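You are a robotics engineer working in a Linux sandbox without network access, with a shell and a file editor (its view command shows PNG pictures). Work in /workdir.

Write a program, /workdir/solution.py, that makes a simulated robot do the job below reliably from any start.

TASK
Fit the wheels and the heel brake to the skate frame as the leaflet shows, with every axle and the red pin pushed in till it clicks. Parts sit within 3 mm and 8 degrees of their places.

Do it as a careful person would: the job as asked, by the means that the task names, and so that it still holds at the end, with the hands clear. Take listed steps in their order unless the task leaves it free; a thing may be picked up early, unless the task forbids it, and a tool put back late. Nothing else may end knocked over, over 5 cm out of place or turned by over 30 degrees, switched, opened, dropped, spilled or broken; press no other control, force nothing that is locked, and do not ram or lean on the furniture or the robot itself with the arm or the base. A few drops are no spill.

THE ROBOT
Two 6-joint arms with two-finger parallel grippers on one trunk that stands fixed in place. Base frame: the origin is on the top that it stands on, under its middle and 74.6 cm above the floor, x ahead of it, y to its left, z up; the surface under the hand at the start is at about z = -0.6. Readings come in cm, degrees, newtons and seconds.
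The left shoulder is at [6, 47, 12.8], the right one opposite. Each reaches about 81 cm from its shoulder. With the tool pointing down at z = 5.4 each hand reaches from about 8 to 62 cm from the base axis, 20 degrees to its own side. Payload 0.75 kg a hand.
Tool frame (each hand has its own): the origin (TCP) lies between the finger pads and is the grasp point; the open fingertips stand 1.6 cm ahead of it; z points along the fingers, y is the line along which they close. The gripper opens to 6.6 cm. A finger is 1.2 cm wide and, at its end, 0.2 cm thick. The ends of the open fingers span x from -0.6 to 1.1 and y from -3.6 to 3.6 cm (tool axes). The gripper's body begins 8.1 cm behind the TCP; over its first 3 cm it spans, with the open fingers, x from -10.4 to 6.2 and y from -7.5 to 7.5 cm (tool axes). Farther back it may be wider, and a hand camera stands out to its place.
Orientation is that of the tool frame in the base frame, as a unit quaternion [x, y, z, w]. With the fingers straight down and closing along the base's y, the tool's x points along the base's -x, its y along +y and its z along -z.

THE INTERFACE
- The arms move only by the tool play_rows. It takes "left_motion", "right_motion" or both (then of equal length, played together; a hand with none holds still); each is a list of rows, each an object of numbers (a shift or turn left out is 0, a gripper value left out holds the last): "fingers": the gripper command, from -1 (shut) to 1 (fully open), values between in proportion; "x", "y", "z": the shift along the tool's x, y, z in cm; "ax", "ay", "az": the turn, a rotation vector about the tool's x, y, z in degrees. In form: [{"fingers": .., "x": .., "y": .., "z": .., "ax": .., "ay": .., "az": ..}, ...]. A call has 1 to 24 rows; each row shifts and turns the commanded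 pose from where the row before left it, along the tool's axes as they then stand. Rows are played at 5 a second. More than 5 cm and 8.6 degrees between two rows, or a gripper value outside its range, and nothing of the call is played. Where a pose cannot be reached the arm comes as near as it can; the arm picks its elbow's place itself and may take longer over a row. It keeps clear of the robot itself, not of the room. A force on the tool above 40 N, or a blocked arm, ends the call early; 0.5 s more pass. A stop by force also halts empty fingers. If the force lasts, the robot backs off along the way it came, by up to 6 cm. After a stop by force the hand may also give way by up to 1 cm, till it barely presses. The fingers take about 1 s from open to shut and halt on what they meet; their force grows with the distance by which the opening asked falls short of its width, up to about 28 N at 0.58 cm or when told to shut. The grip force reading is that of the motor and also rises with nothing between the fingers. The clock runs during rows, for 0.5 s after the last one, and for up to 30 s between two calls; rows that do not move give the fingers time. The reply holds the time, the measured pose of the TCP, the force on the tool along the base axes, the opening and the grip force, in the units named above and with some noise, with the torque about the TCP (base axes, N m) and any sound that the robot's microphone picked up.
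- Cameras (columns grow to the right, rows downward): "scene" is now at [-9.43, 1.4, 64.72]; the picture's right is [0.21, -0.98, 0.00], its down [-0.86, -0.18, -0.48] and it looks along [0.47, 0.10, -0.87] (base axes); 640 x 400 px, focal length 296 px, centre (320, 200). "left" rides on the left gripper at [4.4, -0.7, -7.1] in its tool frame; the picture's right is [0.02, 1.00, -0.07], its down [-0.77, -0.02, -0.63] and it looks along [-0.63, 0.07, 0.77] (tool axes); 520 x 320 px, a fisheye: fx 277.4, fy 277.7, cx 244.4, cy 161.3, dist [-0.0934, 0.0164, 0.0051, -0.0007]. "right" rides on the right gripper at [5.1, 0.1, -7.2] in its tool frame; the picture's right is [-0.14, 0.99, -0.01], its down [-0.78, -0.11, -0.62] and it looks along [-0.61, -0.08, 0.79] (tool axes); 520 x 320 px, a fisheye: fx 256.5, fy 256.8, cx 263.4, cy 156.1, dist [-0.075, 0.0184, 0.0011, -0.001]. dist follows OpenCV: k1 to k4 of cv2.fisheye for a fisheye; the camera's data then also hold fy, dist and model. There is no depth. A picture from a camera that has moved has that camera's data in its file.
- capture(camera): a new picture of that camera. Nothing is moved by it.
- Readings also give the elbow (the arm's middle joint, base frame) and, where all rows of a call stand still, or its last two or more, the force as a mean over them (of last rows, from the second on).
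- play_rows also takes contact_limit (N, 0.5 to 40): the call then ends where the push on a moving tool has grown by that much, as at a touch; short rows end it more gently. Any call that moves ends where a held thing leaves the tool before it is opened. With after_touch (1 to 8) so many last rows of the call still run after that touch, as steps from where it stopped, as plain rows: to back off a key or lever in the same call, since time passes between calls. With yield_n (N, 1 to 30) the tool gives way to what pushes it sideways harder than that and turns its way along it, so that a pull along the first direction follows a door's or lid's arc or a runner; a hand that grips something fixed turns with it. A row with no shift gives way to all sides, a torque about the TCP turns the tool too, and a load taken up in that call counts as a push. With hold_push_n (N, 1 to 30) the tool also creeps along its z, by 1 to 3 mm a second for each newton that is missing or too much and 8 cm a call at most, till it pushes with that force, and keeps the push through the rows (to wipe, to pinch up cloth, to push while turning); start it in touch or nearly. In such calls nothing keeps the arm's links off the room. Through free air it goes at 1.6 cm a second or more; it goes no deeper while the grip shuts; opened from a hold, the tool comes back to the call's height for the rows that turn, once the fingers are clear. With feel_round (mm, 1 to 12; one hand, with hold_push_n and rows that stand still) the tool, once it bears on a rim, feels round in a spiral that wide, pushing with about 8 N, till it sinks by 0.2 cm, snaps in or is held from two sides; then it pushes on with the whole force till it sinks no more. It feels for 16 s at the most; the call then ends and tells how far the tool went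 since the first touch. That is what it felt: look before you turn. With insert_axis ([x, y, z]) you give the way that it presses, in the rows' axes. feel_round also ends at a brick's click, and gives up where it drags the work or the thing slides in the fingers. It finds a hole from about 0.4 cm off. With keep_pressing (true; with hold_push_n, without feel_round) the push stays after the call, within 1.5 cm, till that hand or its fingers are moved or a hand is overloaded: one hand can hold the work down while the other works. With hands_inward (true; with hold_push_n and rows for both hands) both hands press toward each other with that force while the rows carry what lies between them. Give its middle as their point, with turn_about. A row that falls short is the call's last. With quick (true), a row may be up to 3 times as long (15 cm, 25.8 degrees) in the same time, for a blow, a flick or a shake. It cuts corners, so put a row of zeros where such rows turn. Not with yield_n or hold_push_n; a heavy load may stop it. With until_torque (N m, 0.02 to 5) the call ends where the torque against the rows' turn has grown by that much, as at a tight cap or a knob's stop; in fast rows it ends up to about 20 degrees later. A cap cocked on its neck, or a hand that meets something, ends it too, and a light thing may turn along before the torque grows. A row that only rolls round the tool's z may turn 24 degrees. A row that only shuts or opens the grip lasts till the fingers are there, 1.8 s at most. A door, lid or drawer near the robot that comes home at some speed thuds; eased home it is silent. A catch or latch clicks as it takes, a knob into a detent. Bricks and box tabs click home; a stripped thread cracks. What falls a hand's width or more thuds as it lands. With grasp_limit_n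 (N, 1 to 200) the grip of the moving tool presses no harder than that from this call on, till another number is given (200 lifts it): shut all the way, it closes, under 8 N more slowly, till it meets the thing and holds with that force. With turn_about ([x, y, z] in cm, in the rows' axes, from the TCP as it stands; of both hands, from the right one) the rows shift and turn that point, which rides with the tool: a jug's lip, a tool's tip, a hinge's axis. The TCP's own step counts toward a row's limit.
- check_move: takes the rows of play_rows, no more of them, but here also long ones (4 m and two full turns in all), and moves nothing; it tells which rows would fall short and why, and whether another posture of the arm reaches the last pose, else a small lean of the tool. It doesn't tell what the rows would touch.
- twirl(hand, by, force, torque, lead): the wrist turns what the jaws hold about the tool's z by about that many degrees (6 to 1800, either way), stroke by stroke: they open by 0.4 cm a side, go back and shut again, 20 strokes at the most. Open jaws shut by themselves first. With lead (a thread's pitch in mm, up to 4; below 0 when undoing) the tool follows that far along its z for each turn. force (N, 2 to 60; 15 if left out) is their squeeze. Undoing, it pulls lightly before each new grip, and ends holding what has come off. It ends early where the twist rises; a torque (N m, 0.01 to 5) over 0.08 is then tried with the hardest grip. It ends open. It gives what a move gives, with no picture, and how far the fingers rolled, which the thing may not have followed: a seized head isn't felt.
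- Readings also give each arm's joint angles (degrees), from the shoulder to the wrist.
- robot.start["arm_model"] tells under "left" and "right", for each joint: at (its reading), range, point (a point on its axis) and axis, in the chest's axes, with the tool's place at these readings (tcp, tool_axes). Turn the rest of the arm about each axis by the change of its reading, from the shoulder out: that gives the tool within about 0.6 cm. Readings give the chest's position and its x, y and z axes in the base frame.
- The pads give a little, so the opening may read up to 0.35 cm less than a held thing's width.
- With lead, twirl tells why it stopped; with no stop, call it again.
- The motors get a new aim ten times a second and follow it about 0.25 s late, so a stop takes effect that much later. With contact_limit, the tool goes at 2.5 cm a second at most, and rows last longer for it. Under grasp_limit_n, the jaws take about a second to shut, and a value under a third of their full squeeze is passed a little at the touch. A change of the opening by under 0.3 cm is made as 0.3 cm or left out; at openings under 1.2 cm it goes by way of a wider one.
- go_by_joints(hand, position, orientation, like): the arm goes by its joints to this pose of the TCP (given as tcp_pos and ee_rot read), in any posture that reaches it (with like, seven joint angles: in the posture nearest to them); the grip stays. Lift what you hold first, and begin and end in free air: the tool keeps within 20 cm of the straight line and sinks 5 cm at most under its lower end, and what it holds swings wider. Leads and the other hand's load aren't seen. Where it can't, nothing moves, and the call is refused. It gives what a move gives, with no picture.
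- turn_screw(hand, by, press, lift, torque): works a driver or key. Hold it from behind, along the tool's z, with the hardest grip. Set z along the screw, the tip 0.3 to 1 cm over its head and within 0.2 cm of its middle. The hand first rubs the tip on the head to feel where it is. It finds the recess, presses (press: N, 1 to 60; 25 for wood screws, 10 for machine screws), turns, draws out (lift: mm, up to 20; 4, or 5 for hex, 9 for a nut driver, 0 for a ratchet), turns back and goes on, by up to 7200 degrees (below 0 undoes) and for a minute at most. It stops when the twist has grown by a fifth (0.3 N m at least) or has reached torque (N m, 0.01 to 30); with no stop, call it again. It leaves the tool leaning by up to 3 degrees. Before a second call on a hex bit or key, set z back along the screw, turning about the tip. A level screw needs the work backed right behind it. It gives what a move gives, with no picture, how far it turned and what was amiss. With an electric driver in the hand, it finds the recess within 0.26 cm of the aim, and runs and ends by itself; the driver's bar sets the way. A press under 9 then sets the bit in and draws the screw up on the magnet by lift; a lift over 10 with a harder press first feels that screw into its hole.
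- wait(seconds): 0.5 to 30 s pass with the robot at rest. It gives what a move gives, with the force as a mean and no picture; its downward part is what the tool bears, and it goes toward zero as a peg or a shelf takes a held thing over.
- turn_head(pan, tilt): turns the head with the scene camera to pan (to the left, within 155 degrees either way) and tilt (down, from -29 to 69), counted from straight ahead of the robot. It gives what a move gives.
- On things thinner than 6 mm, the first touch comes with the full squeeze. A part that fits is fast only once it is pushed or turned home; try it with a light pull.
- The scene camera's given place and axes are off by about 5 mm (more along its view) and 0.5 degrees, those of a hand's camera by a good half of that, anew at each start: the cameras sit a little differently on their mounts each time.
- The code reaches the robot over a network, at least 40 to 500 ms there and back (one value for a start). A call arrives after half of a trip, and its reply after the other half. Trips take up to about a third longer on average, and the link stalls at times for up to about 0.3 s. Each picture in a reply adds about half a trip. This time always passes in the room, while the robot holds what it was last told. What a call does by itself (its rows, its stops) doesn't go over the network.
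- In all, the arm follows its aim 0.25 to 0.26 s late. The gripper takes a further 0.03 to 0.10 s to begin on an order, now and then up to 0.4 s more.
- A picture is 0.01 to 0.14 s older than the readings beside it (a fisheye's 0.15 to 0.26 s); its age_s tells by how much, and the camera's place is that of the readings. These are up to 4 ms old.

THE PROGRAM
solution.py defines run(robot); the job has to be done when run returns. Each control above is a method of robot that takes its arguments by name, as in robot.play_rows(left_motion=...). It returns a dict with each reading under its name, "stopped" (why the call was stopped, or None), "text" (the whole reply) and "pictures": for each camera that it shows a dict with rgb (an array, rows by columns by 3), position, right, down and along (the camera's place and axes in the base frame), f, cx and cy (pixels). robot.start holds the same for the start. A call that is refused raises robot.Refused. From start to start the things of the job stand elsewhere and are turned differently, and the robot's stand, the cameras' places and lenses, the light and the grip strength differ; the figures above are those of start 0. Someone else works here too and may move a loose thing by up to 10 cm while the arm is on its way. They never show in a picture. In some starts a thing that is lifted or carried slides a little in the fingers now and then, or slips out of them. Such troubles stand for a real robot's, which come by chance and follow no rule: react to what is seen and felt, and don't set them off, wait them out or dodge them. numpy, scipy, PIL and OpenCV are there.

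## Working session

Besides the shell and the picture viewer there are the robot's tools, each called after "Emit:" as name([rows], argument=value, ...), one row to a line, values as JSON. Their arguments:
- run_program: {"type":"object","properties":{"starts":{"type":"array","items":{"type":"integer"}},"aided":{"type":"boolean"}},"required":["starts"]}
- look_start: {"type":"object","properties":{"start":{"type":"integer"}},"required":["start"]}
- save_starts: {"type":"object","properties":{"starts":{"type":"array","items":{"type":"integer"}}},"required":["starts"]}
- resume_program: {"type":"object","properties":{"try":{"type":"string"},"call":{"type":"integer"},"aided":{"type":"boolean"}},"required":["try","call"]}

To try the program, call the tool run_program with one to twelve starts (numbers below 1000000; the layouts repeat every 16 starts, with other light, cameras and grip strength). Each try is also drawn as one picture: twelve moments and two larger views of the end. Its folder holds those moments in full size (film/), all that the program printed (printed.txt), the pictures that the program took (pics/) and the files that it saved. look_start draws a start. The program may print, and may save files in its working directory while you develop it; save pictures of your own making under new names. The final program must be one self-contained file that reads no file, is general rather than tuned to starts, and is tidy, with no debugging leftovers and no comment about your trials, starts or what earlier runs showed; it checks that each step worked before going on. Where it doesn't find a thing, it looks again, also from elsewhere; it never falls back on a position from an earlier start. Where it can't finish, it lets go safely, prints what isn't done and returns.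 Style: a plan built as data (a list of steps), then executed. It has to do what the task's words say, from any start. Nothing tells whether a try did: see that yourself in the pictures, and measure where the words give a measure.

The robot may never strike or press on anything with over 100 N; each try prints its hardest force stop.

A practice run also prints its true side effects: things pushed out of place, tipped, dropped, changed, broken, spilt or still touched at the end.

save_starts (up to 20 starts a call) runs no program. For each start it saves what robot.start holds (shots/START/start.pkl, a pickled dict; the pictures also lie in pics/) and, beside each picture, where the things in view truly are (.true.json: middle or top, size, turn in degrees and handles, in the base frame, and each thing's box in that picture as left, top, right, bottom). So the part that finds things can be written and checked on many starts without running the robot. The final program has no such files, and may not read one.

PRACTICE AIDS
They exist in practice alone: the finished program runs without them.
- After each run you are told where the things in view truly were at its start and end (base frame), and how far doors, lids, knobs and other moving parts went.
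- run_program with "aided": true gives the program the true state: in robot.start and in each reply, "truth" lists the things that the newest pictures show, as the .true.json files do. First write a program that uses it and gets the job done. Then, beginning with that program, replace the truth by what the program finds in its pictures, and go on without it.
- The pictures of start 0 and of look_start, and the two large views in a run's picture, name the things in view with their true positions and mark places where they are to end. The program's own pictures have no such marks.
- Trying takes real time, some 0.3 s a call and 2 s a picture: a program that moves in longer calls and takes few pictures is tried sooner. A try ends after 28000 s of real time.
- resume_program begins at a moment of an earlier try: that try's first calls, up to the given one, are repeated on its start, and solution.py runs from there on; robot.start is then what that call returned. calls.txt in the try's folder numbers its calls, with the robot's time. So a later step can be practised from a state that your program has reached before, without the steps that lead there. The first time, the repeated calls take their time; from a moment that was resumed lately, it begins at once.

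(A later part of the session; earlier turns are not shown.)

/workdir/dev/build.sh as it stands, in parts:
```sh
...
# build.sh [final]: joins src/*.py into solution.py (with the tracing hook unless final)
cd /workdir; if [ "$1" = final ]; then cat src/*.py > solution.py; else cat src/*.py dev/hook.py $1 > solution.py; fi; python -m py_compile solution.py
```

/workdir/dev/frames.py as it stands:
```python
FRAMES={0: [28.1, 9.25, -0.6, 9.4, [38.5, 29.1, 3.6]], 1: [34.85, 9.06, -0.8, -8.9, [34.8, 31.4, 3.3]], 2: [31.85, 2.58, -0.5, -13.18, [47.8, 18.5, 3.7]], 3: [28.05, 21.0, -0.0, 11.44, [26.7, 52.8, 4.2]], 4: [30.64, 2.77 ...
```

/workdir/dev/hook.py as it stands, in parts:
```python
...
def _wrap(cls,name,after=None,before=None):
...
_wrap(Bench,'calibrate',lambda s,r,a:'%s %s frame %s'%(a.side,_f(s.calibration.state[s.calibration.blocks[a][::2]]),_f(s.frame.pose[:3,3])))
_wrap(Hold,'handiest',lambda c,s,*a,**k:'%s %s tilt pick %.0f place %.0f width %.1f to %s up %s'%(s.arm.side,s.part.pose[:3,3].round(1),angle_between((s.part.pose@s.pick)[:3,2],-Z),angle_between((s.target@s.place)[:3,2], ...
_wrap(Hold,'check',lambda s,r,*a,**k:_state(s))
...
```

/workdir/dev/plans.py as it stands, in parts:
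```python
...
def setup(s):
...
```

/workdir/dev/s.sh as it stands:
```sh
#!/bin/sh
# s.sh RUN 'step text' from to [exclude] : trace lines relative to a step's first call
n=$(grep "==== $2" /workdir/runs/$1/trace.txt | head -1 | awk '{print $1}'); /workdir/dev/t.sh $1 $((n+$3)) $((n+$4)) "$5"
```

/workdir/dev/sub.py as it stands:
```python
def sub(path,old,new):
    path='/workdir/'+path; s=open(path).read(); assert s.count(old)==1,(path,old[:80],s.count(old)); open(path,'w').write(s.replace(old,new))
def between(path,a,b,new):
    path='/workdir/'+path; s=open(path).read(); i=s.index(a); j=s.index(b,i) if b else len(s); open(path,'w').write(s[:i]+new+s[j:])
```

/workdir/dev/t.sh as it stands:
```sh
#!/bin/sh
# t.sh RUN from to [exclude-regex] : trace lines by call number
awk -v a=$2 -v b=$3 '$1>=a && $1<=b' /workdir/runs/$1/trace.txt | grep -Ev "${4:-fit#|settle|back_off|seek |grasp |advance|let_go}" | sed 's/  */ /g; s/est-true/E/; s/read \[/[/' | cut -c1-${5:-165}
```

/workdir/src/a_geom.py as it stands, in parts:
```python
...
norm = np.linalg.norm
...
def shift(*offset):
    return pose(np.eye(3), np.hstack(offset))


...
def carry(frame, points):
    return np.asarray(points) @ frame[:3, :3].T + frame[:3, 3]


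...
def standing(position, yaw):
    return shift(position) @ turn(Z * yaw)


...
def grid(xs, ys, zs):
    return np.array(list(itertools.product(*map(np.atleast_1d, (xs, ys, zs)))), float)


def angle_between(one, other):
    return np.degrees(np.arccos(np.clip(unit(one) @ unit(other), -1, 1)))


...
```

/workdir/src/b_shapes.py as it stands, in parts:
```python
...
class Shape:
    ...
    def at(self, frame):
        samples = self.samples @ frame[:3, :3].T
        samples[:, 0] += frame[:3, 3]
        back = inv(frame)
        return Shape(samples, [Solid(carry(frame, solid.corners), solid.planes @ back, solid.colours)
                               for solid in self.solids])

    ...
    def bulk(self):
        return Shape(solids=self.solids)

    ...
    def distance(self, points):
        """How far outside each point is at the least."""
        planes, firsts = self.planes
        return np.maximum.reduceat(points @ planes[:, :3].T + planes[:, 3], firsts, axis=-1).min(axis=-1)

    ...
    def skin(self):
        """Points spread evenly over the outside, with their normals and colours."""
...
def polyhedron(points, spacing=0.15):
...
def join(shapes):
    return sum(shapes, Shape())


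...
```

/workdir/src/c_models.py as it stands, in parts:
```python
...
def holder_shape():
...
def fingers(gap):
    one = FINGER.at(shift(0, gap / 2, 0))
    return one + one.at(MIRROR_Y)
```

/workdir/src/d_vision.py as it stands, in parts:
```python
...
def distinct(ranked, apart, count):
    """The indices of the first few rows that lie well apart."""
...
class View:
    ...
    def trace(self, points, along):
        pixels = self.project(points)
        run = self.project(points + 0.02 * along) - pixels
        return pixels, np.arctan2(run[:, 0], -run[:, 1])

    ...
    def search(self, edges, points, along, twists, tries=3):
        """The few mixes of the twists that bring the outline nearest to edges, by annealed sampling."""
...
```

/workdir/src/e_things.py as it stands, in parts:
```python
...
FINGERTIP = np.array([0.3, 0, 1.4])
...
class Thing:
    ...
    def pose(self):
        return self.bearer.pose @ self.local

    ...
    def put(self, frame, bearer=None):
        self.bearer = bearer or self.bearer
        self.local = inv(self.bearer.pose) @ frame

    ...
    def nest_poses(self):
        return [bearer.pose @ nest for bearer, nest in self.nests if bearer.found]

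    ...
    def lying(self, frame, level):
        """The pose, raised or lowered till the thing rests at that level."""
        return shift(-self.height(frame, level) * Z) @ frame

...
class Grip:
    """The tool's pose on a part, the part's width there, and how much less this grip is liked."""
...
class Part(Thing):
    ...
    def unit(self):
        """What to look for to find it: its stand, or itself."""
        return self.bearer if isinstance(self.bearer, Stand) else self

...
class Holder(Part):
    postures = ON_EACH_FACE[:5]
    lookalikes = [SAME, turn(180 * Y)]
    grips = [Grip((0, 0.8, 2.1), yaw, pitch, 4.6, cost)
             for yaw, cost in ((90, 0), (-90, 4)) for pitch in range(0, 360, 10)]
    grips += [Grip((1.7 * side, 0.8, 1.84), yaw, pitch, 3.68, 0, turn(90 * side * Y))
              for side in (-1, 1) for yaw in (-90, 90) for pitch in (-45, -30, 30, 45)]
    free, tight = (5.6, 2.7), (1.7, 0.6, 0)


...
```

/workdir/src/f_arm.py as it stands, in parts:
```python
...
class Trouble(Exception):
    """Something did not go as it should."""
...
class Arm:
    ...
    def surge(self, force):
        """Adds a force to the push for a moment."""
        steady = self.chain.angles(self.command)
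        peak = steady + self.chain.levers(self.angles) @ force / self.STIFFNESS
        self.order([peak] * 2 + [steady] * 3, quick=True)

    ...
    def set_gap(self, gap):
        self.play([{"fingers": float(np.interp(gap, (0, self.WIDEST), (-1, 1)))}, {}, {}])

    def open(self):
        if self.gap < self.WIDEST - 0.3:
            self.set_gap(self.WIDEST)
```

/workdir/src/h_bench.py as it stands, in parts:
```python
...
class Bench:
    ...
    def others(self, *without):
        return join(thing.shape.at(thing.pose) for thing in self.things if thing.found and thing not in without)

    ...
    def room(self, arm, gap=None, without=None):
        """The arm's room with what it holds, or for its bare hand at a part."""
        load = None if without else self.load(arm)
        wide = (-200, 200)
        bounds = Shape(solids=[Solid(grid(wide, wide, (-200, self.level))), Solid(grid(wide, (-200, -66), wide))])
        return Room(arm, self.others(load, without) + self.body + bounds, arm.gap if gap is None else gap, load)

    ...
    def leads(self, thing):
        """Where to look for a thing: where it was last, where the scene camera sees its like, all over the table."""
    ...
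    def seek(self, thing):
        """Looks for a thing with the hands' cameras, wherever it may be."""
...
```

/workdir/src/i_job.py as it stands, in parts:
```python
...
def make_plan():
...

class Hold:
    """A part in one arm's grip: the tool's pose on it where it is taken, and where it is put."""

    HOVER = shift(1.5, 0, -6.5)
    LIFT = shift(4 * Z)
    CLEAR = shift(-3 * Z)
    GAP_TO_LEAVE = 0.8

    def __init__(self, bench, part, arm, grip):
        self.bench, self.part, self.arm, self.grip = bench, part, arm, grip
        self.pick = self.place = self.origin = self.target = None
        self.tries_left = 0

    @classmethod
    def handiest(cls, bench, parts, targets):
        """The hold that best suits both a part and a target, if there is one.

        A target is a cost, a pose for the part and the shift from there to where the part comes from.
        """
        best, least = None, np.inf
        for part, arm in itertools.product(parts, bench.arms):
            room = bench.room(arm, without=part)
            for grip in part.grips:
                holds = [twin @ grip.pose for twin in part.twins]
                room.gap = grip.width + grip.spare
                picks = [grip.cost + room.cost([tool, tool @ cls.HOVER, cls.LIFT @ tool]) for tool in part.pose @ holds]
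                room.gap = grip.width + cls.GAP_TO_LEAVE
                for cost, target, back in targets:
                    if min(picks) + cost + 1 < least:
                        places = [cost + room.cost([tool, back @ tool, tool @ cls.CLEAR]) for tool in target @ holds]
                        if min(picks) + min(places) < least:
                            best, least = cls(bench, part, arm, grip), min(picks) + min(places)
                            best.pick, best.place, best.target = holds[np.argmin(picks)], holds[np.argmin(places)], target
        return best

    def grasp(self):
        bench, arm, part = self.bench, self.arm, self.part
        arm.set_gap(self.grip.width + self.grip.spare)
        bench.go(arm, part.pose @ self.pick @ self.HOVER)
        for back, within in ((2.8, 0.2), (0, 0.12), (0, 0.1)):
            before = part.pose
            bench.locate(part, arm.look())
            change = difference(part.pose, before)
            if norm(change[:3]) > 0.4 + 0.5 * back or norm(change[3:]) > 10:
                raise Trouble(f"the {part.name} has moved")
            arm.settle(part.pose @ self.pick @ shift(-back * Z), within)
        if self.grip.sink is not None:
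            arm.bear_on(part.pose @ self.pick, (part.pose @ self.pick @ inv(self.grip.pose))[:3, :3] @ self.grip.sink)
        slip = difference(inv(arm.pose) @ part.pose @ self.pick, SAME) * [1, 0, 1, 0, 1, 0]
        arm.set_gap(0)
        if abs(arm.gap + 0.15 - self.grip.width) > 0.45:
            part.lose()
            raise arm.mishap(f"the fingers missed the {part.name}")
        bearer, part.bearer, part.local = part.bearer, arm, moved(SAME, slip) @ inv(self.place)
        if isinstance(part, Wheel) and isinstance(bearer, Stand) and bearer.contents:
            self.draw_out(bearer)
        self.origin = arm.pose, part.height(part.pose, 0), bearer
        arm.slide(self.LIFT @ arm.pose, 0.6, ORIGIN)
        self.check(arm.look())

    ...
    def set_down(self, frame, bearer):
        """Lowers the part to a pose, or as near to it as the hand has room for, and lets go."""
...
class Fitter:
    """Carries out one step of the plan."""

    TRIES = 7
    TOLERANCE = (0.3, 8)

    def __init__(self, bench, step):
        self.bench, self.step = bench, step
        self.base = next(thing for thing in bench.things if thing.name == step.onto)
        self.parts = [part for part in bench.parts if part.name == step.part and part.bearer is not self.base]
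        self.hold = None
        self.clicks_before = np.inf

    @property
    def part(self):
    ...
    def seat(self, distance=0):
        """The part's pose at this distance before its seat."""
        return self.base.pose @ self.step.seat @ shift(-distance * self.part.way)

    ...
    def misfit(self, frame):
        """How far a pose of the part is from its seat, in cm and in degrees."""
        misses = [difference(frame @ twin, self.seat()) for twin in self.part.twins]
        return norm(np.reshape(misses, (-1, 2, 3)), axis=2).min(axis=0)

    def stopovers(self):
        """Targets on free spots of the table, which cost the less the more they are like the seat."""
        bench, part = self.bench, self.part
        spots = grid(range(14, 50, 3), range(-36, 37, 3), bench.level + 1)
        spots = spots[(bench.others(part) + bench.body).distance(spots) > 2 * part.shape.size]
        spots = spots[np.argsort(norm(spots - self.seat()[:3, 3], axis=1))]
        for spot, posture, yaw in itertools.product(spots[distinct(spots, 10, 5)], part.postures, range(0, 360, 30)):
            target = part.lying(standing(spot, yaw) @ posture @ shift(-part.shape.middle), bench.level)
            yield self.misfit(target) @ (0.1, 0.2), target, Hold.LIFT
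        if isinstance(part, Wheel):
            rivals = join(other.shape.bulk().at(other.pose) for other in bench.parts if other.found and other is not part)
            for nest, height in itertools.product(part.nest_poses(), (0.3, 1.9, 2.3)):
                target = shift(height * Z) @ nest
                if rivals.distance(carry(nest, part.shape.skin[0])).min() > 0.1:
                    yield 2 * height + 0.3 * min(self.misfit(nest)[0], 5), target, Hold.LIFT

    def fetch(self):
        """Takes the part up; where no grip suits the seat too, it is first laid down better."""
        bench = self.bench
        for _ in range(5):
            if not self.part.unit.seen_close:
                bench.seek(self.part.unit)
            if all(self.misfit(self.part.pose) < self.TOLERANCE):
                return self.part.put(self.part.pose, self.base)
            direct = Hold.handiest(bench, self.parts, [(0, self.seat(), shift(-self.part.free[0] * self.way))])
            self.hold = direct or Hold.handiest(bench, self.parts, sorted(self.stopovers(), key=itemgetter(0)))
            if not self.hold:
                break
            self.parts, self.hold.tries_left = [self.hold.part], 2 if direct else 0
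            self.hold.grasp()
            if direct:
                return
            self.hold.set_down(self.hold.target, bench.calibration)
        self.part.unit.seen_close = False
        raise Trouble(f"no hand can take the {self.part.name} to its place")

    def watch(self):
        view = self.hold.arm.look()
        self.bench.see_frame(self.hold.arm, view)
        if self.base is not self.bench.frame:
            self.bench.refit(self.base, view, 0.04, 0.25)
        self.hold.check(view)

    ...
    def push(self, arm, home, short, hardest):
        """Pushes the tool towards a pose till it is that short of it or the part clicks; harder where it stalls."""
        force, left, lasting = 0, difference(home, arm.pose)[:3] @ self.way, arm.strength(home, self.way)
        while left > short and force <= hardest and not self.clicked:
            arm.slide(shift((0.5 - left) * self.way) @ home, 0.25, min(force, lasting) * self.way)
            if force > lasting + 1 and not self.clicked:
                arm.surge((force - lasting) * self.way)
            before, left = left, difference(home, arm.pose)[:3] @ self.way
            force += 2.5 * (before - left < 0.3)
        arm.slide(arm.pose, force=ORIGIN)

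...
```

View /workdir/runs/026_start10/film.png

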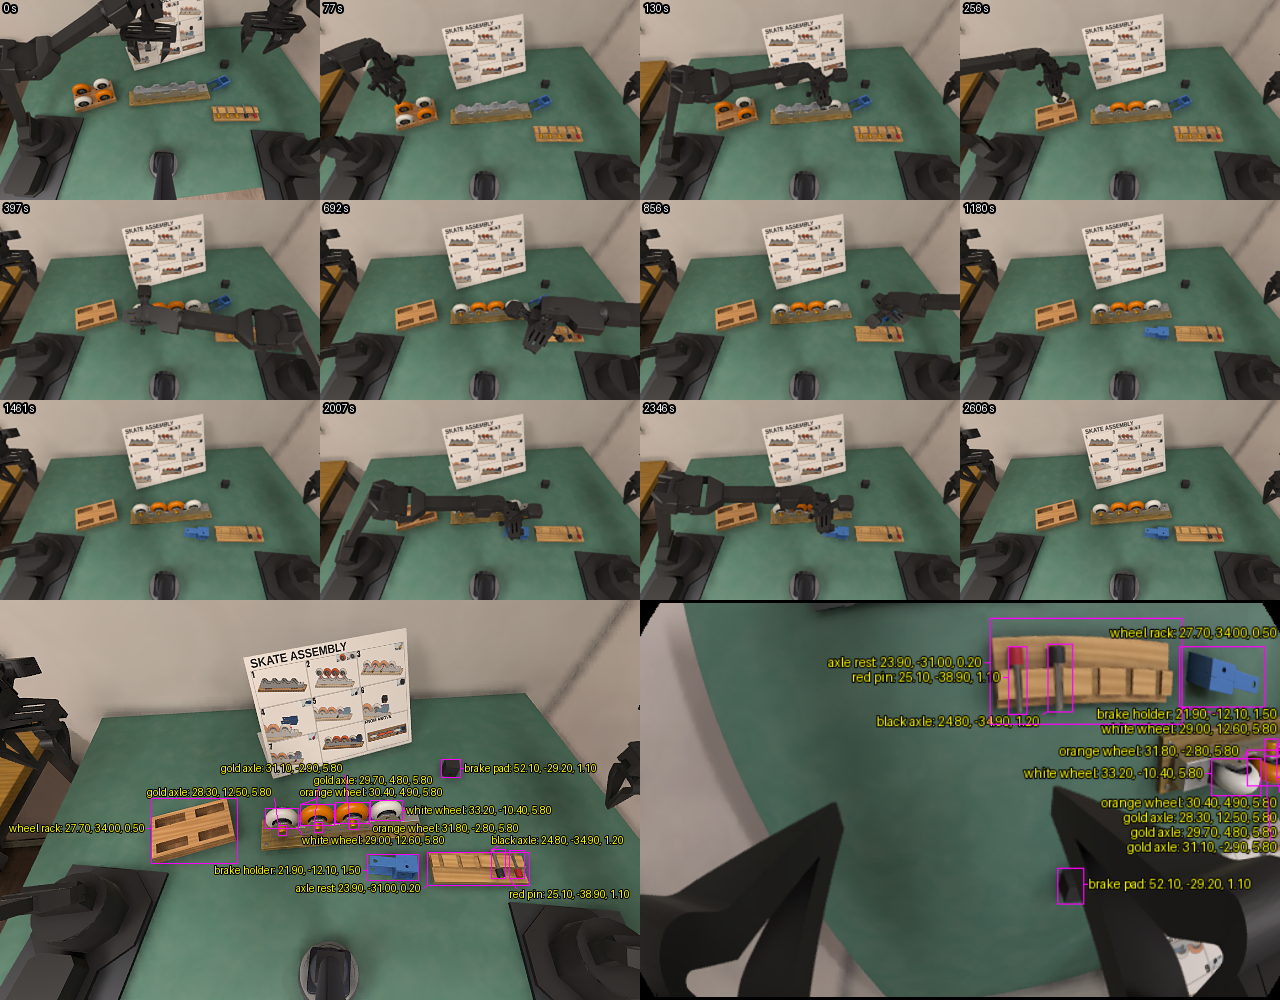

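```bash
cd /workdir && cat dev/plans.py dev/sub.py; sed -n '60,200p' dev/tools.py
```

```text
# plans.py layouts... : plans every step offline from the true start places
exec(open('/workdir/dev/tools.py').read()); exec(open('/workdir/dev/frames.py').read())
def setup(s):
    b=blank(s); T=truth(s); f=FRAMES[s%16]; one=lambda n:[t for t in T if t['name']==n]
    lv=one('axle rest')[0]['foot_top_z'][0]; b.calibration=Calibration(b.arms,standing((f[0],f[1],lv),f[3])); b.frame.put(b.calibration.pose,b.calibration)
    at=lambda t,yaw,sh:standing((*t['centre'][:2],lv),yaw)@shift(-sh.middle*[1,1,0])
    for th,n in zip(b.things[1:6],('skate leaflet','wheel rack','axle rest','brake holder','brake pad')):
        if not one(n): print('no',n); continue
        t=one(n)[0]; th.put(at(t,t['yaw']+90,th.shape),b.calibration); th.seen_close=True
        for p in th.contents:
            q=one(p.name)[0]; T.remove(q); p.put(min(th.places(p),key=lambda P:norm(carry(P,p.shape.middle)-q['centre'])))
    return b
def goto(b,arm,tool):
    t0=time.time(); q=arm.chain.angles(tool) if tool.ndim==2 else tool; r=b.room(arm)
    try: lack=r.rounded(r.route(q))[1]
    except Trouble: lack=9
    arm.read=q; return ' [route %.1f %.0fs]'%(lack,time.time()-t0) if lack>0.2 or time.time()-t0>2 else ''
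if __name__=='__main__':
  for s in map(int,sys.argv[1:]):
    b=setup(s); out=[]
    for st in make_plan():
        F=Fitter(b,st)
        if not F.part.found: out.append('-'); F.part.put(F.seat(),F.base); continue
        txt=''
        for _ in range(3):
            h=d=Hold.handiest(b,F.parts,[(0,F.seat(),shift(-F.part.free[0]*F.way))]); h=h or Hold.handiest(b,F.parts,sorted(F.stopovers(),key=itemgetter(0)))
            if not h: txt+='NONE'; break
            F.parts=[h.part]; a,p=h.arm,h.part; a.gap=h.grip.width+h.grip.spare; tool=p.pose@h.pick
            txt+='%s%.0f/%.0f'%(a.side[0],b.room(a,without=p).cost([tool,tool@h.HOVER]),b.room(a,h.grip.width+.8,p).cost([h.target@h.place]))+('' if d else '>')
            txt+=goto(b,a,tool@h.HOVER); a.read=a.chain.angles(h.LIFT@tool); p.bearer,p.local=a,inv(h.place); a.gap=h.grip.width
            txt+=goto(b,a,F.goal(p.free[0]) if d else h.LIFT@h.target@h.place); p.put(h.target,F.base if d else b.calibration); a.read=a.chain.angles(h.target@h.place@h.CLEAR)
            txt+=goto(b,a,a.home)
            if d: break
        F.part.put(F.seat(),F.base); out.append(txt)
    print(s,' '.join(out),flush=True)
def sub(path,old,new):
    path='/workdir/'+path; s=open(path).read(); assert s.count(old)==1,(path,old[:80],s.count(old)); open(path,'w').write(s.replace(old,new))
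def between(path,a,b,new):
    path='/workdir/'+path; s=open(path).read(); i=s.index(a); j=s.index(b,i) if b else len(s); open(path,'w').write(s[:i]+new+s[j:])
    return json.load(open(f'/workdir/shots/{s}/pics/000_scene.true.json'))['things']
PAL={PALE:(220,220,220),GREEN:(60,120,60),WOOD:(70,120,160),ORANGE:(0,128,255),GOLD:(0,255,255),RED:(0,0,255),BLUE:(255,80,0),DARK:(30,30,30)}
def paint(v):
    o=np.zeros(v.rgb.shape,np.uint8)
    for k,c in PAL.items(): o[v.colours==k]=c
    return o[::-1,::-1].copy() if v.fisheye is not None else o
def mk(t): return Shape(t[0],[Solid(*s) for s in t[1]])
def parked(s,k=1):
    if s in (3,7,9): return pickle.load(open(f'/workdir/runs/007_start{s}/scene.pkl','rb'))['pictures']['scene']
    return pickle.load(open(f'/workdir/dev/scene{s}.pkl','rb'))[k]
def fitlog(d):
    F=pickle.load(open(d+'/fits.pkl','rb')); P=sorted(glob.glob(d+'/pics/*.png'),key=lambda p:int(os.path.basename(p).split('_')[0])); P=[p for p in P if '/000_' not in p]
    for f in F: f['path']=P[f['pic']-1]
    return F
def fview(f):
    v=View(loadpic(f['path'])); v.pose=f['cam']; return v
class R: pass
def blank(s=0):
    r=R(); r.start=pickle.load(open(f'/workdir/shots/{s%32}/start.pkl','rb')); b=Bench(r)
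    for a in b.arms: a.read=a.home*1.
    return b
def world(f):
    """the bench as it was at a logged sighting"""
    b=blank(); W=f['world']
    if W[0][0] is not None:
        b.calibration=Calibration(b.arms,W[0][0])
        for t,(p,k) in zip(b.things,W):
            if p is not None: t.put(p,b.things[k] if k>=0 else b.calibration)
            elif k<0: t.bearer=None
    for a,(q,g,m) in zip(b.arms,f['arms']): a.read,a.gap,a.mount=q,g,m
    t=b.things[f['index']]; t.fallen=f['fallen']; return b,t
```

```bash
cd /workdir && for r in 026_start8 026_start11; do dev/s.sh $r 'white wheel into place 4' 0 75 'settle|back_off|fit#|feel|slide|locate|check|travel|advance|grasp|seek|let_go' | cut -c1-170 | head -16; done; dev/s.sh 026_start10 'gold axle through wheel 2' 22 110 'settle|back_off|fit#|feel|locate|check|advance|grasp|seek|let_go' | head -70
```

```text
 21 calibrate: left -0.77 -0.06 0.18 2.63 -0.81 -3.16 -0.33 -0.11 -0.02 -0.07 0.52 -0.13 frame 33.13 3.67 -0.71
 21 carry_out ======== white wheel into place 4 t=63 cpu=11
 23 sightings: #22 wheel rack 1.84 at 39.06 37.04 -0.90 up -0.01 -0.01 1.00 E 0.13 0.23 -0.05 yaw 0.3 tilt 0/90
 25 sightings: #23 wheel rack 1.89 1.02 at 39.03 37.01 -0.95 up 0.01 0.01 1.00 E 0.11 0.20 -0.10 yaw 0.2 tilt 0/90
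 25 handiest: left [41.5 31.8 3.2] tilt pick 1 place 20 width 2.4 to [32.4 -8. 5.8] up [0. 0. 1.]
 34 set_gap: 0.00 -> 2.37 (34 N)
 34 draw_out []
 35 !! stopped in row 6 (left hand): the held thing left the tool; the commanded pose is now the measured one
 35 TROUBLE stopped in row 6 (left hand): the held thing left the tool; the commanded pose is now the measured one
 40 sightings: #30 white wheel 1.61 1.43 1.43 at 41.33 31.85 3.28 up 0.01 0.18 0.98 E 0.12 0.26 0.08 yaw -0.5 tilt 90/89
 42 sightings: #31 white wheel 1.77 1.30 1.21 at 41.53 31.93 3.22 up -0.03 0.88 -0.48 E 0.31 0.34 0.01 yaw -0.3 tilt 90/92
 42 handiest: left [41.5 31.9 3.2] tilt pick 12 place 20 width 2.4 to [32.4 -8. 5.8] up [0. 0. 1.]
 51 set_gap: 0.00 -> 2.37 (33 N)
 76 inspect: at 0.01 0.05 -0.00 -0.19 0.28 -0.01 E 0.26 0.14 0.10 yaw -0.3 tilt 90/90
 76 carry_out ======== orange wheel into place 3 t=170 cpu=27
 76 handiest: left [34.9 33. 3.3] tilt pick 1 place 10 width 2.4 to [32.9 -0.2 5.8] up [0. 0. 1.]
 22 calibrate: left 0.12 -0.26 0.30 -0.04 0.87 -1.20 0.23 0.05 0.91 0.20 0.34 0.07 frame 32.62 15.98 -0.91
 22 carry_out ======== white wheel into place 4 t=66 cpu=11
 24 sightings: #22 wheel rack 1.82 1.01 at 22.69 47.93 -1.11 up 0.00 -0.00 1.00 E -0.41 0.06 -0.16 yaw 0.2 tilt 0/90
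 26 sightings: #23 wheel rack 1.79 at 22.67 47.92 -1.10 up 0.00 -0.00 1.00 E -0.43 0.05 -0.15 yaw 0.2 tilt 0/90
 26 handiest: left [26.9 44.1 3.1] tilt pick 0 place 0 width 2.4 to [33.4 4.3 5.7] up [ 0. -0. 1.]
 36 set_gap: 0.00 -> 2.35 (27 N)
 36 draw_out []
 38 !! stopped in row 5 (left hand): the held thing left the tool; the commanded pose is now the measured one
 38 TROUBLE stopped in row 5 (left hand): the held thing left the tool; the commanded pose is now the measured one
 43 sightings: #30 white wheel 1.76 1.31 at 28.82 44.68 3.14 up -0.01 0.79 0.62 E -0.48 0.02 -0.06 yaw -0.5 tilt 90/90
 45 sightings: #31 white wheel 1.75 at 28.95 44.63 3.02 up -0.02 0.79 0.61 E -0.36 -0.04 -0.18 yaw -0.4 tilt 90/91
 45 handiest: left [28.9 44.6 3. ] tilt pick 8 place 0 width 2.4 to [33.4 4.3 5.7] up [ 0. -0. 1.]
 54 set_gap: 0.00 -> 2.35 (27 N)
 69 inspect: at 0.04 0.03 0.09 -0.05 -0.14 0.12 E -0.27 0.02 0.19 yaw 0.4 tilt 90/89
 69 carry_out ======== orange wheel into place 3 t=165 cpu=27
 69 handiest: left [22.3 43.2 3.2] tilt pick 10 place 0 width 2.4 to [32.9 12. 5.7] up [ 0. -0. 1.]
 253 slide: miss -0.30 0.11 0.02 force 0 [-3.56, -10.73, -0.13]
 255 slide: miss 0.40 -0.04 -0.02 force 2 [0.86, 7.98, -2.01]
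 257 slide: miss -0.02 -0.03 0.01 force 0 [-3.14, -9.67, -1.12]
 259 slide: miss -0.04 -0.03 -0.02 force 0 [-3.24, -9.85, -1.25]
 260 slide: miss -0.03 0.02 -0.03 force 0 [-2.89, -6.75, -0.43]
 261 slide: miss -0.16 0.02 -0.01 force 0 [-4.0, -10.43, -1.8]
 262 slide: miss -0.16 0.00 -0.02 force 0 [-3.38, -8.53, -1.39]
 263 slide: miss -0.15 0.04 -0.02 force 0 [-3.9, -9.99, -1.67]
 264 slide: miss 0.02 -0.01 -0.00 force 0 [-3.22, -10.15, -2.61]
 264 push: left 0.57 strength 13
 266 slide: miss -0.03 -0.07 -0.23 force 0 [0.45, -0.33, -4.23]
 268 inspect: at -0.63 -0.05 -0.17 -0.00 0.04 -0.24 E 1.14 -0.05 0.13 yaw -1.4 tilt 92/89
 268 press_home []
 270 travel: right q [ 2 -20 102 1 96 0] at [ 26.1 -46. 25.6]
 272 travel: left q [ -80 38 76 34 70 -103] at [24.7 3.4 7.5]
 274 set_gap: 0.00 -> 0.00 (20 N)
 278 slide: miss -0.04 -0.05 0.09 force 0 [-1.17, 1.48, 0.52]
 279 slide: miss -0.13 0.01 0.07 force 0 [-1.58, 3.04, 0.3]
 280 slide: miss -0.36 -0.07 0.09 force 0 [-1.66, 0.63, 0.39]
 281 slide: miss -0.49 -0.05 0.04 force 2 [-4.43, -2.0, -0.32]
 282 slide: miss -0.49 -0.04 0.04 force 5 [-7.62, 1.15, -0.3]
 283 slide: miss -0.49 -0.05 0.04 force 8 [-11.41, 3.32, -0.52]
 284 slide: miss -0.51 -0.04 -0.01 force 10 [-13.05, 4.33, -0.67]
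 285 slide: miss -0.47 -0.13 -0.03 force 13 [-14.94, -1.81, -0.19]
 286 slide: miss -0.50 -0.13 -0.03 force 14 [-17.32, 0.95, -0.58]
 287 surge: +1 [-17.67, 0.44, -0.59]
 288 slide: miss -0.51 -0.07 -0.11 force 14 [-14.99, -8.41, 0.42]
 289 surge: +4 [-15.95, -7.45, -0.77]
 290 slide: miss -0.50 0.18 -0.24 force 14 [-18.11, 3.14, -1.75]
 291 !! stopped in row 4 (left hand): the arm was blocked (hand on something outside); the commanded pose is now the measured one
 291 TROUBLE stopped in row 4 (left hand): the arm was blocked (hand on something outside); the commanded pose is now the measured one
 292 slide: miss 0.22 0.19 -0.01 force 0 [-0.75, 7.41, -0.37]
 294 inspect: at -0.12 -0.02 -0.04 0.00 1.20 -0.12 E 0.92 -0.08 0.22 yaw -0.3 tilt 90/91
 296 slide: miss 0.03 0.19 -0.22 force 0 [0.59, -0.32, -3.7]
 296 press_home []
 298 travel: left q [ 13 -19 102 -2 96 1] at [25.8 51.1 25.1]
 300 travel: right q [ 79 46 64 -33 63 82] at [25.4 4.2 6.9]
 302 set_gap: 0.00 -> 0.00 (22 N)
 306 slide: miss -0.02 -0.14 -0.20 force 0 [-2.72, -9.31, 0.17]
 307 slide: miss -0.49 0.10 -0.21 force 0 [-4.07, -9.66, -0.18]
 308 slide: miss -0.48 0.08 -0.11 force 3 [-6.21, -7.26, -1.12]
 309 slide: miss -0.48 0.16 -0.12 force 5 [-8.9, -10.0, -0.45]
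 310 slide: miss -0.48 0.13 -0.21 force 8 [-11.55, -8.89, -0.13]
 311 slide: miss -0.48 0.23 -0.00 force 10 [-10.57, 9.06, -1.74]
 312 slide: miss -0.49 0.14 -0.17 force 13 [-15.85, -6.17, 0.99]
 313 slide: miss -0.48 0.17 -0.19 force 13 [-15.63, 5.3, -2.45]
 314 surge: +2 [-13.99, 6.31, -2.17]
 315 slide: miss -0.51 -0.04 -0.16 force 13 [-17.39, -12.07, -0.5]
 316 !! heard: snap
 316 surge: +4 [-18.46, -9.99, -0.61]
 317 slide: miss -0.05 -0.18 0.05 force 0 [-0.59, -1.11, 0.07]
 317 push: left 0.01 strength 13
 318 slide: miss 0.11 -0.05 -0.00 force 0 [2.46, 10.64, -1.19]
 320 inspect: at 0.06 0.03 0.01 0.00 0.22 -0.05 E 1.02 -0.00 0.21 yaw -0.2 tilt 90/90
 320 carry_out ======== gold axle through wheel 3 t=658 cpu=52
 320 handiest: right [ 24.1 -30.5 1.3] tilt pick 25 place 26 width 1.6 to [30.9 -3. 6. ] up [0. 0. 1.]
 322 travel: right q [ 74 -20 141 -31 52 88] at [ 18.8 -31.2 8.1]
```

```bash
cd /workdir && cat > dev/clicks.py <<'E'
# clicks.py RUNGLOB : per press: arm, strength, force at the end, outcome
import sys,glob,re
for d in sorted(glob.glob('/workdir/runs/'+sys.argv[1])):
    try: L=open(d+'/trace.txt').read().split('\n')
    except Exception: continue
    out=[]; on=False
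    for l in L:
        if 'press_home' in l: on=True; f=s=0; ev=''; rd=0
        if not on: 
            if 'heard: snap' in l: out.append('HELD-SNAP')
            continue
        if m:=re.search(r'travel: (\w)',l): arm=m[1]
        if (m:=re.search(r'force (\d+) read \[(\S+),',l)) and int(m[1]): f=int(m[1]); rd=-float(m[2])
        if m:=re.search(r'surge: \+(\d+)',l): s=int(m[1])
        if 'heard: snap' in l: ev+='*'
        if 'TROUBLE' in l: ev+='B' if 'blocked' in l else 'T'
        if m:=re.search(r'push: left (\S+) strength (\d+)',l): out.append('%s%s:%d%s(%.0f)%s'%(arm,m[2],f,'+%d'%s if s else '',rd,ev)); on=False
    print(d.split('/')[-1],' '.join(out))
E
python dev/clicks.py '02[2-6]*'
```

```text
022_start1 l28:15(22)* l21:15(17)* l16:16+4(21)* l14:14+4(18)* r15:15(19)*
022_start11 
022_start14 l28:15(20)* l20:18(22)* l16:16(20)* l14:14+4(15)* r16:16+4(18)*
022_start3 l34:10(14)* l24:18(22)* l19:15(17)* l15:15+2(15)*
023_start11 
024_start11 l29:10(12)* l21:15(19)* l17:17(18)* l14:13(15)* r15:12(18)*
024_start12 l15:15+2(15)* r14:14+4(15)* r17:17+3(23)* r22:18(25)*
024_start6 
024_start9 l15:15+2(18)* r14:13(19)* r17:10(11)* r22:18(24)* r29:15(18)*
025_start12 l15:15+2(19)* r14:14+4(14)* r17:17(20)* r21:18(18)* r28:20(28)*
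025_start13 l26:8(11)* l20:13(19)* l16:16+4(18)* r13:13+2(15)* r16:16+2(22)*
025_start15 l35:13(18)* l25:18(21)* l19:15(18)* l15:15+2(18)* r14:14+1(14)*
025_start6 l33:15(18)* l24:15(21)* l18:15(17)* l15:15+3(18)* r14:14+1(18)*
026_start0 l22:8(12)* l17:17(19)* r15:2+3(0)*B r15:13(17)* r18:13(15)*
026_start10 l16:13(14)* r13:13+4(17)* r16:13(18)*
026_start11 l29:12(20)* l21:12(15)* l17:15(21)* l14:10(14)* r15:12(17)*
026_start2 l24:12(15)* l18:15(19)* l15:15(15)* r15:15+5(18)* r18:15(15)*
026_start3 l34:8(14)* l24:18(24)* l19:15(16)* l15:15(18)*
026_start4 l17:17(21)* l14:14(16)* r15:15(21)* r19:18(24)* r23:17(25)*
026_start5 l29:13(18)* l21:13(17)* l17:13(17)* l14:14+6(19)* r15:15+5(16)*
026_start7 l32:13(19)* l23:13(18)* l18:15(15)* l15:15+5(17)* r14:13(18)*
026_start8 l21:18(24)* l16:16(17)* l14:14(14)* r15:13(16)* r19:18(25)*
```

```bash
cd /workdir && python - <<'E'
exec(open('dev/sub.py').read())
sub('dev/clicks.py',"""        if m:=re.search(r'push: left (\\S+) strength (\\d+)',l): out.append('%s%s:%d%s(%.0f)%s'%(arm,m[2],f,'+%d'%s if s else '',rd,ev)); on=False""","""        if m:=re.search(r'push: left (\\S+) strength (\\d+)',l): st=m[2]
        if m:=re.search(r'inspect: at (\\S+)',l): out.append('%s%s:%d%s(%.0f)%s'%(arm,st,f,'+%d'%s if s else '',rd,ev)); on=False""")
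sub('dev/clicks.py',"ev=''; rd=0","ev=st=''; rd=0")
E
python dev/clicks.py '02[2-6]*' | grep -E 'B|T|HELD'; dev/s.sh 026_start0 'gold axle through wheel 3' 40 110 'settle|back_off|fit#|feel|locate|check|advance|grasp|seek|let_go' | grep -B6 -A8 blocked | head -40
```

```text
026_start0 l22:8(12)* l17:17(19)* l:14+3(16)*B r15:13(17)* r18:13(15)*
026_start10 l16:13(14)* l:14+4(18)B r13:13+4(17)* r16:13(18)*
026_start3 l34:8(14)* l24:18(24)* l19:15(16)* l15:15(18)* r:14+6(20)B*
 308 slide: miss -0.48 -0.12 0.06 force 10 [-10.74, -10.67, -1.87]
 309 slide: miss -0.48 -0.13 0.03 force 13 [-15.23, -1.64, 0.82]
 310 slide: miss -0.50 -0.14 -0.04 force 14 [-15.99, -6.35, 1.03]
 311 slide: miss -0.50 -0.12 0.01 force 14 [-16.27, -7.32, -2.27]
 312 surge: +3 [-16.85, -6.28, -2.28]
 313 slide: miss -0.50 -0.14 -0.07 force 14 [-16.13, -5.4, 1.06]
 314 !! heard: snap | stopped in row 4 (left hand): the arm was blocked (hand on something outside); the commanded pose is now the measured one
 314 TROUBLE stopped in row 4 (left hand): the arm was blocked (hand on something outside); the commanded pose is now the measured one
 315 slide: miss 0.05 0.10 -0.02 force 0 [-0.22, 4.19, -1.11]
 317 inspect: at 0.06 -0.02 -0.02 0.00 -0.06 0.10 E -0.09 0.27 -0.06 yaw 0.6 tilt 90/90
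 317 carry_out ======== brake holder onto the heel t=610 cpu=53
 319 travel: left q [ 14 -18 102 -1 96 1] at [25.8 51.3 25.3]
 320 travel: right q [ 49 15 95 0 69 -16] at [ 29.6 -19.4 11.8]
 321 sightings: #210 brake holder 1.94 at 31.35 -19.21 -0.64 up 0.01 0.01 1.00 E -0.16 0.30 0.01 yaw -0.4 tilt 90/89
 322 travel: right q [ 79 0 100 -26 73 80] at [ 20.3 -17.1 19.9]
 323 sightings: #211 brake holder 1.92 at 31.06 -19.15 -0.64 up 0.00 0.00 1.00 E -0.42 0.41 0.01 yaw -0.2 tilt 90/90
```

```bash
cd /workdir && python - <<'E'
exec(open('dev/sub.py').read())
J='src/i_job.py'
between(J,'class Hold:','    def grasp(self):','''class Hold:
    """One arm's grip on a part, with the target that it brings the part to and what the job costs from there."""

    HOVER = shift(1.5, 0, -6.5)
    LIFT = shift(4 * Z)
    CLEAR = shift(-3 * Z)
    GAP_TO_LEAVE = 0.8

    def __init__(self, bench, part, room, grip):
        self.bench, self.part, self.room, self.arm, self.grip = bench, part, room, room.arm, grip
        self.tools = np.array(part.twins) @ grip.pose
        self.cost, self.tries_left = np.inf, 0
        self.place = self.origin = self.target = None

    def handiest(self, frame, gap, poses):
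        """The least cost of the tool's poses on the part, and which one has it."""
        self.room.gap = self.grip.width + gap
        return min(((self.room.cost(poses(frame @ tool)), tool) for tool in self.tools), key=itemgetter(0))

    def aim(self, cost, target, back):
        """Changes to this target if that costs less. The part comes to it from where the shift `back` leads."""
        if cost + 1 < self.cost:
            extra, place = self.handiest(target, self.GAP_TO_LEAVE, lambda tool: [tool, back @ tool, tool @ self.CLEAR])
            if cost + extra < self.cost:
                self.cost, self.target, self.place = cost + extra, target, place

    def pick(self, frame):
        return self.handiest(frame, self.grip.spare, lambda tool: [tool, tool @ self.HOVER, self.LIFT @ tool])

    def cost_from(self, frame):
        return self.cost + self.grip.cost + self.pick(frame)[0] if self.cost < np.inf else np.inf

''')
s=open(J).read()
s=s.replace('''        bench, arm, part = self.bench, self.arm, self.part
        arm.set_gap(self.grip.width + self.grip.spare)''','''        bench, arm, part = self.bench, self.arm, self.part
        _, pick = self.pick(part.pose)
        arm.set_gap(self.grip.width + self.grip.spare)''').replace('@ self.pick','@ pick')
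open(J,'w').write(s)
between(J,'    def stopovers(self):','    def watch(self):','''    def stopovers(self):
        """Where the part can be laid down for a new grip: a cost, the pose to let go at, the pose that it rests in."""
        bench, part = self.bench, self.part
        spots = grid(range(14, 50, 3), range(-36, 37, 3), bench.level + 1)
        spots = spots[(bench.others(part) + bench.body).distance(spots) > 2 * part.shape.size]
        spots = spots[np.argsort(norm(spots - self.seat()[:3, 3], axis=1))]
        for spot, posture, yaw in itertools.product(spots[distinct(spots, 12, 5)], part.postures, range(0, 360, 45)):
            rest = part.lying(standing(spot, yaw) @ posture @ shift(-part.shape.middle), bench.level)
            yield carry(rest, part.shape.middle)[2] - bench.level, rest, rest
        if isinstance(part, Wheel):
            rivals = join(other.shape.bulk().at(other.pose) for other in bench.parts if other.found and other is not part)
            for nest, height in itertools.product(part.nest_poses(), (0.3, 1.9, 2.3)):
                if rivals.distance(carry(nest, part.shape.skin[0])).min() > 0.1:
                    yield 2 * height, shift(height * Z) @ nest, nest

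    def choose(self):
        """The first hold of the handiest way to the seat, searched backwards from there over the stopovers."""
        rooms = [(part, self.bench.room(arm, without=part)) for part in self.parts for arm in self.bench.arms]
        holds = [Hold(self.bench, part, room, grip) for part, room in rooms for grip in part.grips]
        for hold in holds:
            hold.aim(0, self.seat(), shift(-self.part.free[0] * self.way))
        for stops in range(1, 5):
            cost, best = min(((hold.cost_from(hold.part.pose), hold) for hold in holds), key=itemgetter(0))
            if cost < (stops + 0.5) * self.STOPOVER_COST:
                return best
            targets = [(self.STOPOVER_COST + extra + min(hold.cost_from(rest) for hold in holds if hold.part is self.part), target)
                       for extra, target, rest in self.stopovers()]
            for (cost, target), hold in itertools.product(sorted(targets, key=itemgetter(0)), holds):
                hold.aim(cost, target, Hold.LIFT)
        self.part.unit.seen_close = False
        raise Trouble(f"no hand can take the {self.part.name} to its place")

    def fetch(self):
        """Takes the part up; where no grip suits the seat too, it is first laid down better."""
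        for _ in range(5):
            if not self.part.unit.seen_close:
                self.bench.seek(self.part.unit)
            if all(self.misfit(self.part.pose) < self.TOLERANCE):
                return self.part.put(self.part.pose, self.base)
            self.hold = hold = self.choose()
            self.parts, hold.tries_left = [hold.part], 2 * (hold.cost < self.STOPOVER_COST)
            hold.grasp()
            if hold.tries_left:
                return
            hold.set_down(hold.target, self.bench.calibration)
        raise Trouble(f"the {self.part.name} doesn't come to lie handily")

''')
sub(J,'''    TOLERANCE = (0.3, 8)
''','''    TOLERANCE = (0.3, 8)
    STOPOVER_COST = 30
''')
sub(J,"        self.clicks_before = np.inf\n","        self.clicks_before, self.force_tried = np.inf, 0\n")
sub(J,"""                arm.surge((force - lasting) * self.way)""","""                force = self.force_tried = np.clip(self.force_tried + 2.5, force, hardest)
                arm.surge((force - lasting) * self.way)""")
sub('src/e_things.py',"""    free, tight = (5.6, 2.7)""","""    grips += [Grip((0.01 * pitch * side, 0, 2.9), 90 - 90 * side, pitch, 4.5, 1)
              for side in (-1, 1) for pitch in (-55, -45, -35, 35, 45, 55)]
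    free, tight = (5.6, 2.7)""")
sub('dev/plans.py',"h=d=Hold.handiest(b,F.parts,[(0,F.seat(),shift(-F.part.free[0]*F.way))]); h=h or Hold.handiest(b,F.parts,sorted(F.stopovers(),key=itemgetter(0)))\n            if not h: txt+='NONE'; break","try: h=F.choose()\n            except Trouble: txt+='NONE'; break\n            d=h.cost<F.STOPOVER_COST")
sub('dev/plans.py',"p.pose@h.pick\n","p.pose@h.pick(p.pose)[1]\n")
sub('dev/hook.py',"_wrap(Hold,'handiest',lambda c,s,*a,**k:'%s %s tilt","_wrap(Fitter,'choose',lambda c,s,*a,**k:'cost %.0f %s %s tilt")
sub('dev/hook.py',"%(s.arm.side,s.part.pose[:3,3].round(1),angle_between((s.part.pose@s.pick)","%(s.cost_from(s.part.pose),s.arm.side,s.part.pose[:3,3].round(1),angle_between((s.part.pose@s.pick(s.part.pose)[1])")
E
cat > /tmp/q.py <<'E'
exec(open('/workdir/dev/tools.py').read())
# finger clearance against the holder itself for every holder grip
H=Holder('h',holder_shape())
for g in H.grips[72:]:
    f=fingers(g.width+0.06).at(g.pose); pts=np.vstack([f.skin[0],polyhedron(f.solids[0].corners).samples[:,0],polyhedron(f.solids[2].corners).samples[:,0]])
    f2=fingers(g.width+g.spare).at(g.pose); p2=np.vstack([polyhedron(f2.solids[0].corners).samples[:,0],polyhedron(f2.solids[2].corners).samples[:,0]])
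    print(g.width,carry(g.pose,FINGERTIP),g.pose[:3,2],g.pose[:3,0],H.shape.distance(pts).min().round(2),H.shape.distance(p2).min().round(2))
E
python /tmp/q.py | tail -12
```

```text
4.5 [0.55 0.   2.9 ] [ 0.82 -0.   -0.57] [ 0.57 -0.    0.82] -0.04 -0.04
4.5 [0.45 0.   2.9 ] [ 0.71 -0.   -0.71] [ 0.71 -0.    0.71] 0.04 0.25
4.5 [0.35 0.   2.9 ] [ 0.57 -0.   -0.82] [ 0.82 -0.    0.57] 0.04 0.47
4.5 [-0.35  0.    2.9 ] [-0.57  0.   -0.82] [ 0.82 -0.   -0.57] 0.04 0.7
4.5 [-0.45  0.    2.9 ] [-0.71  0.   -0.71] [ 0.71 -0.   -0.71] 0.04 0.49
4.5 [-0.55  0.    2.9 ] [-0.82  0.   -0.57] [ 0.57 -0.   -0.82] 0.04 0.25
4.5 [-0.55  0.    2.9 ] [-0.82  0.   -0.57] [-0.57  0.    0.82] -0.04 -0.04
4.5 [-0.45  0.    2.9 ] [-0.71  0.   -0.71] [-0.71  0.    0.71] 0.04 0.25
4.5 [-0.35  0.    2.9 ] [-0.57  0.   -0.82] [-0.82  0.    0.57] 0.04 0.47
4.5 [0.35 0.   2.9 ] [ 0.57  0.   -0.82] [-0.82  0.   -0.57] 0.04 0.7
4.5 [0.45 0.   2.9 ] [ 0.71  0.   -0.71] [-0.71  0.   -0.71] 0.04 0.49
4.5 [0.55 0.   2.9 ] [ 0.82  0.   -0.57] [-0.57  0.   -0.82] 0.04 0.25
```

```bash
cd /workdir && python - <<'E'
exec(open('dev/sub.py').read())
J='src/i_job.py'
sub(J,"2 * (hold.cost < self.STOPOVER_COST)","2 if np.allclose(hold.target, self.seat()) else 0")
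sub('src/e_things.py',"(-55, -45, -35, 35, 45, 55)","(-40, -30, 35, 45, 55)")
sub('dev/plans.py',"d=h.cost<F.STOPOVER_COST","d=np.allclose(h.target,F.seat())")
E
cat > dev/relays.py <<'E'
# relays.py step n seed : plans from random fallen poses
import sys; A=sys.argv[1:]; sys.argv=sys.argv[:1]; exec(open('/workdir/dev/plans.py').read())
k,n,seed=map(int,A); R_=np.random.default_rng(seed)
for _ in range(n):
    s=int(R_.integers(16)); b=setup(s); plan=make_plan()
    for st in plan[:k]: F=Fitter(b,st); F.part.put(F.seat(),F.base)
    F=Fitter(b,plan[k]); p=F.part; F.parts=[p]
    if not p.found: continue
    a0=p.middle
    while True:
        u=R_.uniform(0,1); spot=a0*(1-u)+u*F.seat()[:3,3]+R_.normal(0,5,3); j=int(R_.integers(len(p.postures))) if k>3 else 0
        P=p.lying(standing(spot,R_.uniform(0,360))@p.postures[j]@shift(-p.shape.middle),b.level)
        if b.others(p).distance(carry(P,p.shape.skin[0])).min()>0.05: break
    p.put(P,b.calibration); txt='L%d %s posture %d gap %.1f:'%(s,spot[:2].round(),j,b.others(p).distance(carry(P,p.shape.skin[0])).min())
    for _ in range(5):
        t0=time.time()
        try: h=F.choose()
        except Trouble: txt+=' NONE %.0fs'%(time.time()-t0); break
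        txt+=' %s w%.1f c%.0f>%s%s %.0fs;'%(h.arm.side[0],h.grip.width,h.cost_from(p.pose),h.target[:3,3].round().astype(int),h.target[2,:3].round().astype(int),time.time()-t0)
        if np.allclose(h.target,F.seat()): break
        p.put(min(F.stopovers(),key=lambda e:norm(e[1]-h.target))[2])
    print(' '.join(txt.split()),flush=True)
E
(python dev/relays.py 7 14 0 > /tmp/r7.txt &  python dev/relays.py 9 8 0 > /tmp/r9.txt; python dev/relays.py 1 5 0 > /tmp/r1.txt; wait); cat /tmp/r7.txt /tmp/r9.txt /tmp/r1.txt
```

```text
L13 [ 42. -17.] posture 3 gap 1.0: r w3.7 c78>[15 -6 1][-1 0 0] 26s; l w4.5 c41>[26 0 -1][0 0 1] 7s; r w4.6 c2>[36 -9 4][0 0 1] 0s;
L8 [ 30. -25.] posture 3 gap 3.0: r w4.5 c41>[ 36 -29 -1][0 0 1] 8s; r w4.6 c2>[ 32 -15 4][0 0 1] 0s;
L6 [ 32. -15.] posture 4 gap 0.4: r w3.7 c77>[44 -7 2][1 0 0] 24s; r w4.5 c41>[ 33 -23 0][0 0 1] 8s; r w4.6 c2>[26 -2 4][0 0 1] 0s;
L1 [ 34. -18.] posture 1 gap 2.8: r w4.6 c40>[ 30 -35 -1][0 0 1] 8s; r w4.6 c2>[32 -9 4][0 0 1] 0s;
L10 [ 44. -18.] posture 1 gap 3.2: r w4.6 c56>[ 39 -25 -1][0 0 1] 7s; r w4.6 c2>[ 34 -17 4][0 0 1] 0s;
L14 [37. -5.] posture 1 gap 3.7: r w4.6 c49>[ 33 -19 0][0 0 1] 7s; r w4.6 c2>[ 26 -10 4][0 0 1] 0s;
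L3 [ 33. -14.] posture 3 gap 5.4: r w4.5 c44>[38 -9 0][0 0 1] 6s; r w4.6 c3>[32 3 4][0 0 1] 0s;
L14 [36. -5.] posture 1 gap 2.3: r w4.6 c40>[ 35 -24 0][0 0 1] 6s; r w4.6 c2>[ 26 -10 4][0 0 1] 0s;
L8 [ 38. -19.] posture 3 gap 0.5: r w4.5 c48>[ 36 -29 -1][0 0 1] 8s; r w4.6 c2>[ 32 -15 4][0 0 1] 0s;
L9 [ 49. -12.] posture 4 gap 0.7: r w3.7 c78>[15 -9 2][1 0 0] 30s; r w4.5 c41>[21 -5 0][0 0 1] 8s; r w4.6 c2>[ 40 -21 4][0 0 1] 0s;
L1 [ 41. -11.] posture 0 gap 2.3: r w4.6 c2>[32 -9 4][0 0 1] 0s;
L15 [ 33. -15.] posture 1 gap 2.8: r w4.6 c41>[ 20 -15 -1][0 0 1] 8s; r w4.6 c2>[31 -6 4][0 0 1] 0s;
L7 [38. -8.] posture 3 gap 0.7: r w4.5 c41>[ 42 -23 0][0 0 1] 7s; r w4.6 c2>[31 -6 4][0 0 1] 0s;
L7 [ 44. -24.] posture 4 gap 2.1: r w4.5 c42>[18 -2 0][0 0 1] 7s; r w4.6 c2>[31 -6 4][0 0 1] 0s;
L13 [ 37. -18.] posture 4 gap 3.7: r w3.6 c41>[ 35 -16 0][-1 0 0] 13s; r w3.6 c7>[36 -9 5][0 0 1] 0s;
L0 [ 44. -22.] posture 3 gap 10.1: r w3.6 c8>[31 -9 5][0 0 1] 0s;
L8 [ 41. -23.] posture 3 gap 4.3: r w3.6 c8>[ 32 -15 5][0 0 1] 0s;
L15 [ 31. -14.] posture 3 gap 2.9: r w3.6 c8>[31 -6 5][0 0 1] 0s;
L6 [36. -2.] posture 1 gap 3.9: r w3.0 c42>[ 31 -14 2][0 1 0] 15s; r w3.0 c8>[26 -2 6][0 0 1] 0s;
L14 [ 35. -10.] posture 1 gap 2.6: r w3.0 c43>[ 38 -19 2][0 1 0] 16s; r w3.0 c9>[ 26 -10 6][0 0 1] 0s;
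L3 [40. 0.] posture 5 gap 0.4: NONE 113s
L12 [ 45. -31.] posture 3 gap 6.6: r w3.6 c8>[ 37 -20 5][0 0 1] 0s;
L13 [12. 26.] posture 0 gap 4.7: l w1.2 c48>[30 25 4][0 0 1] 39s; l w2.4 c3>[37 5 6][0 0 1] 1s;
L10 [35. 22.] posture 0 gap 1.0: l w1.2 c47>[27 28 4][0 0 1] 42s; l w2.4 c3>[32 -3 6][0 0 1] 1s;
L4 [37. 16.] posture 0 gap 0.3: l w1.2 c47>[21 26 5][0 0 1] 41s; l w2.4 c3>[31 -1 6][0 0 1] 1s;
L3 [19. 30.] posture 0 gap 0.1: l w1.2 c48>[27 53 5][0 0 1] 33s; l w2.4 c2>[29 17 7][0 0 1] 1s;
L2 [40. -1.] posture 0 gap 1.3: l w1.2 c49>[42 22 4][0 0 1] 37s; l w2.4 c3>[31 -1 6][0 0 1] 1s;
```

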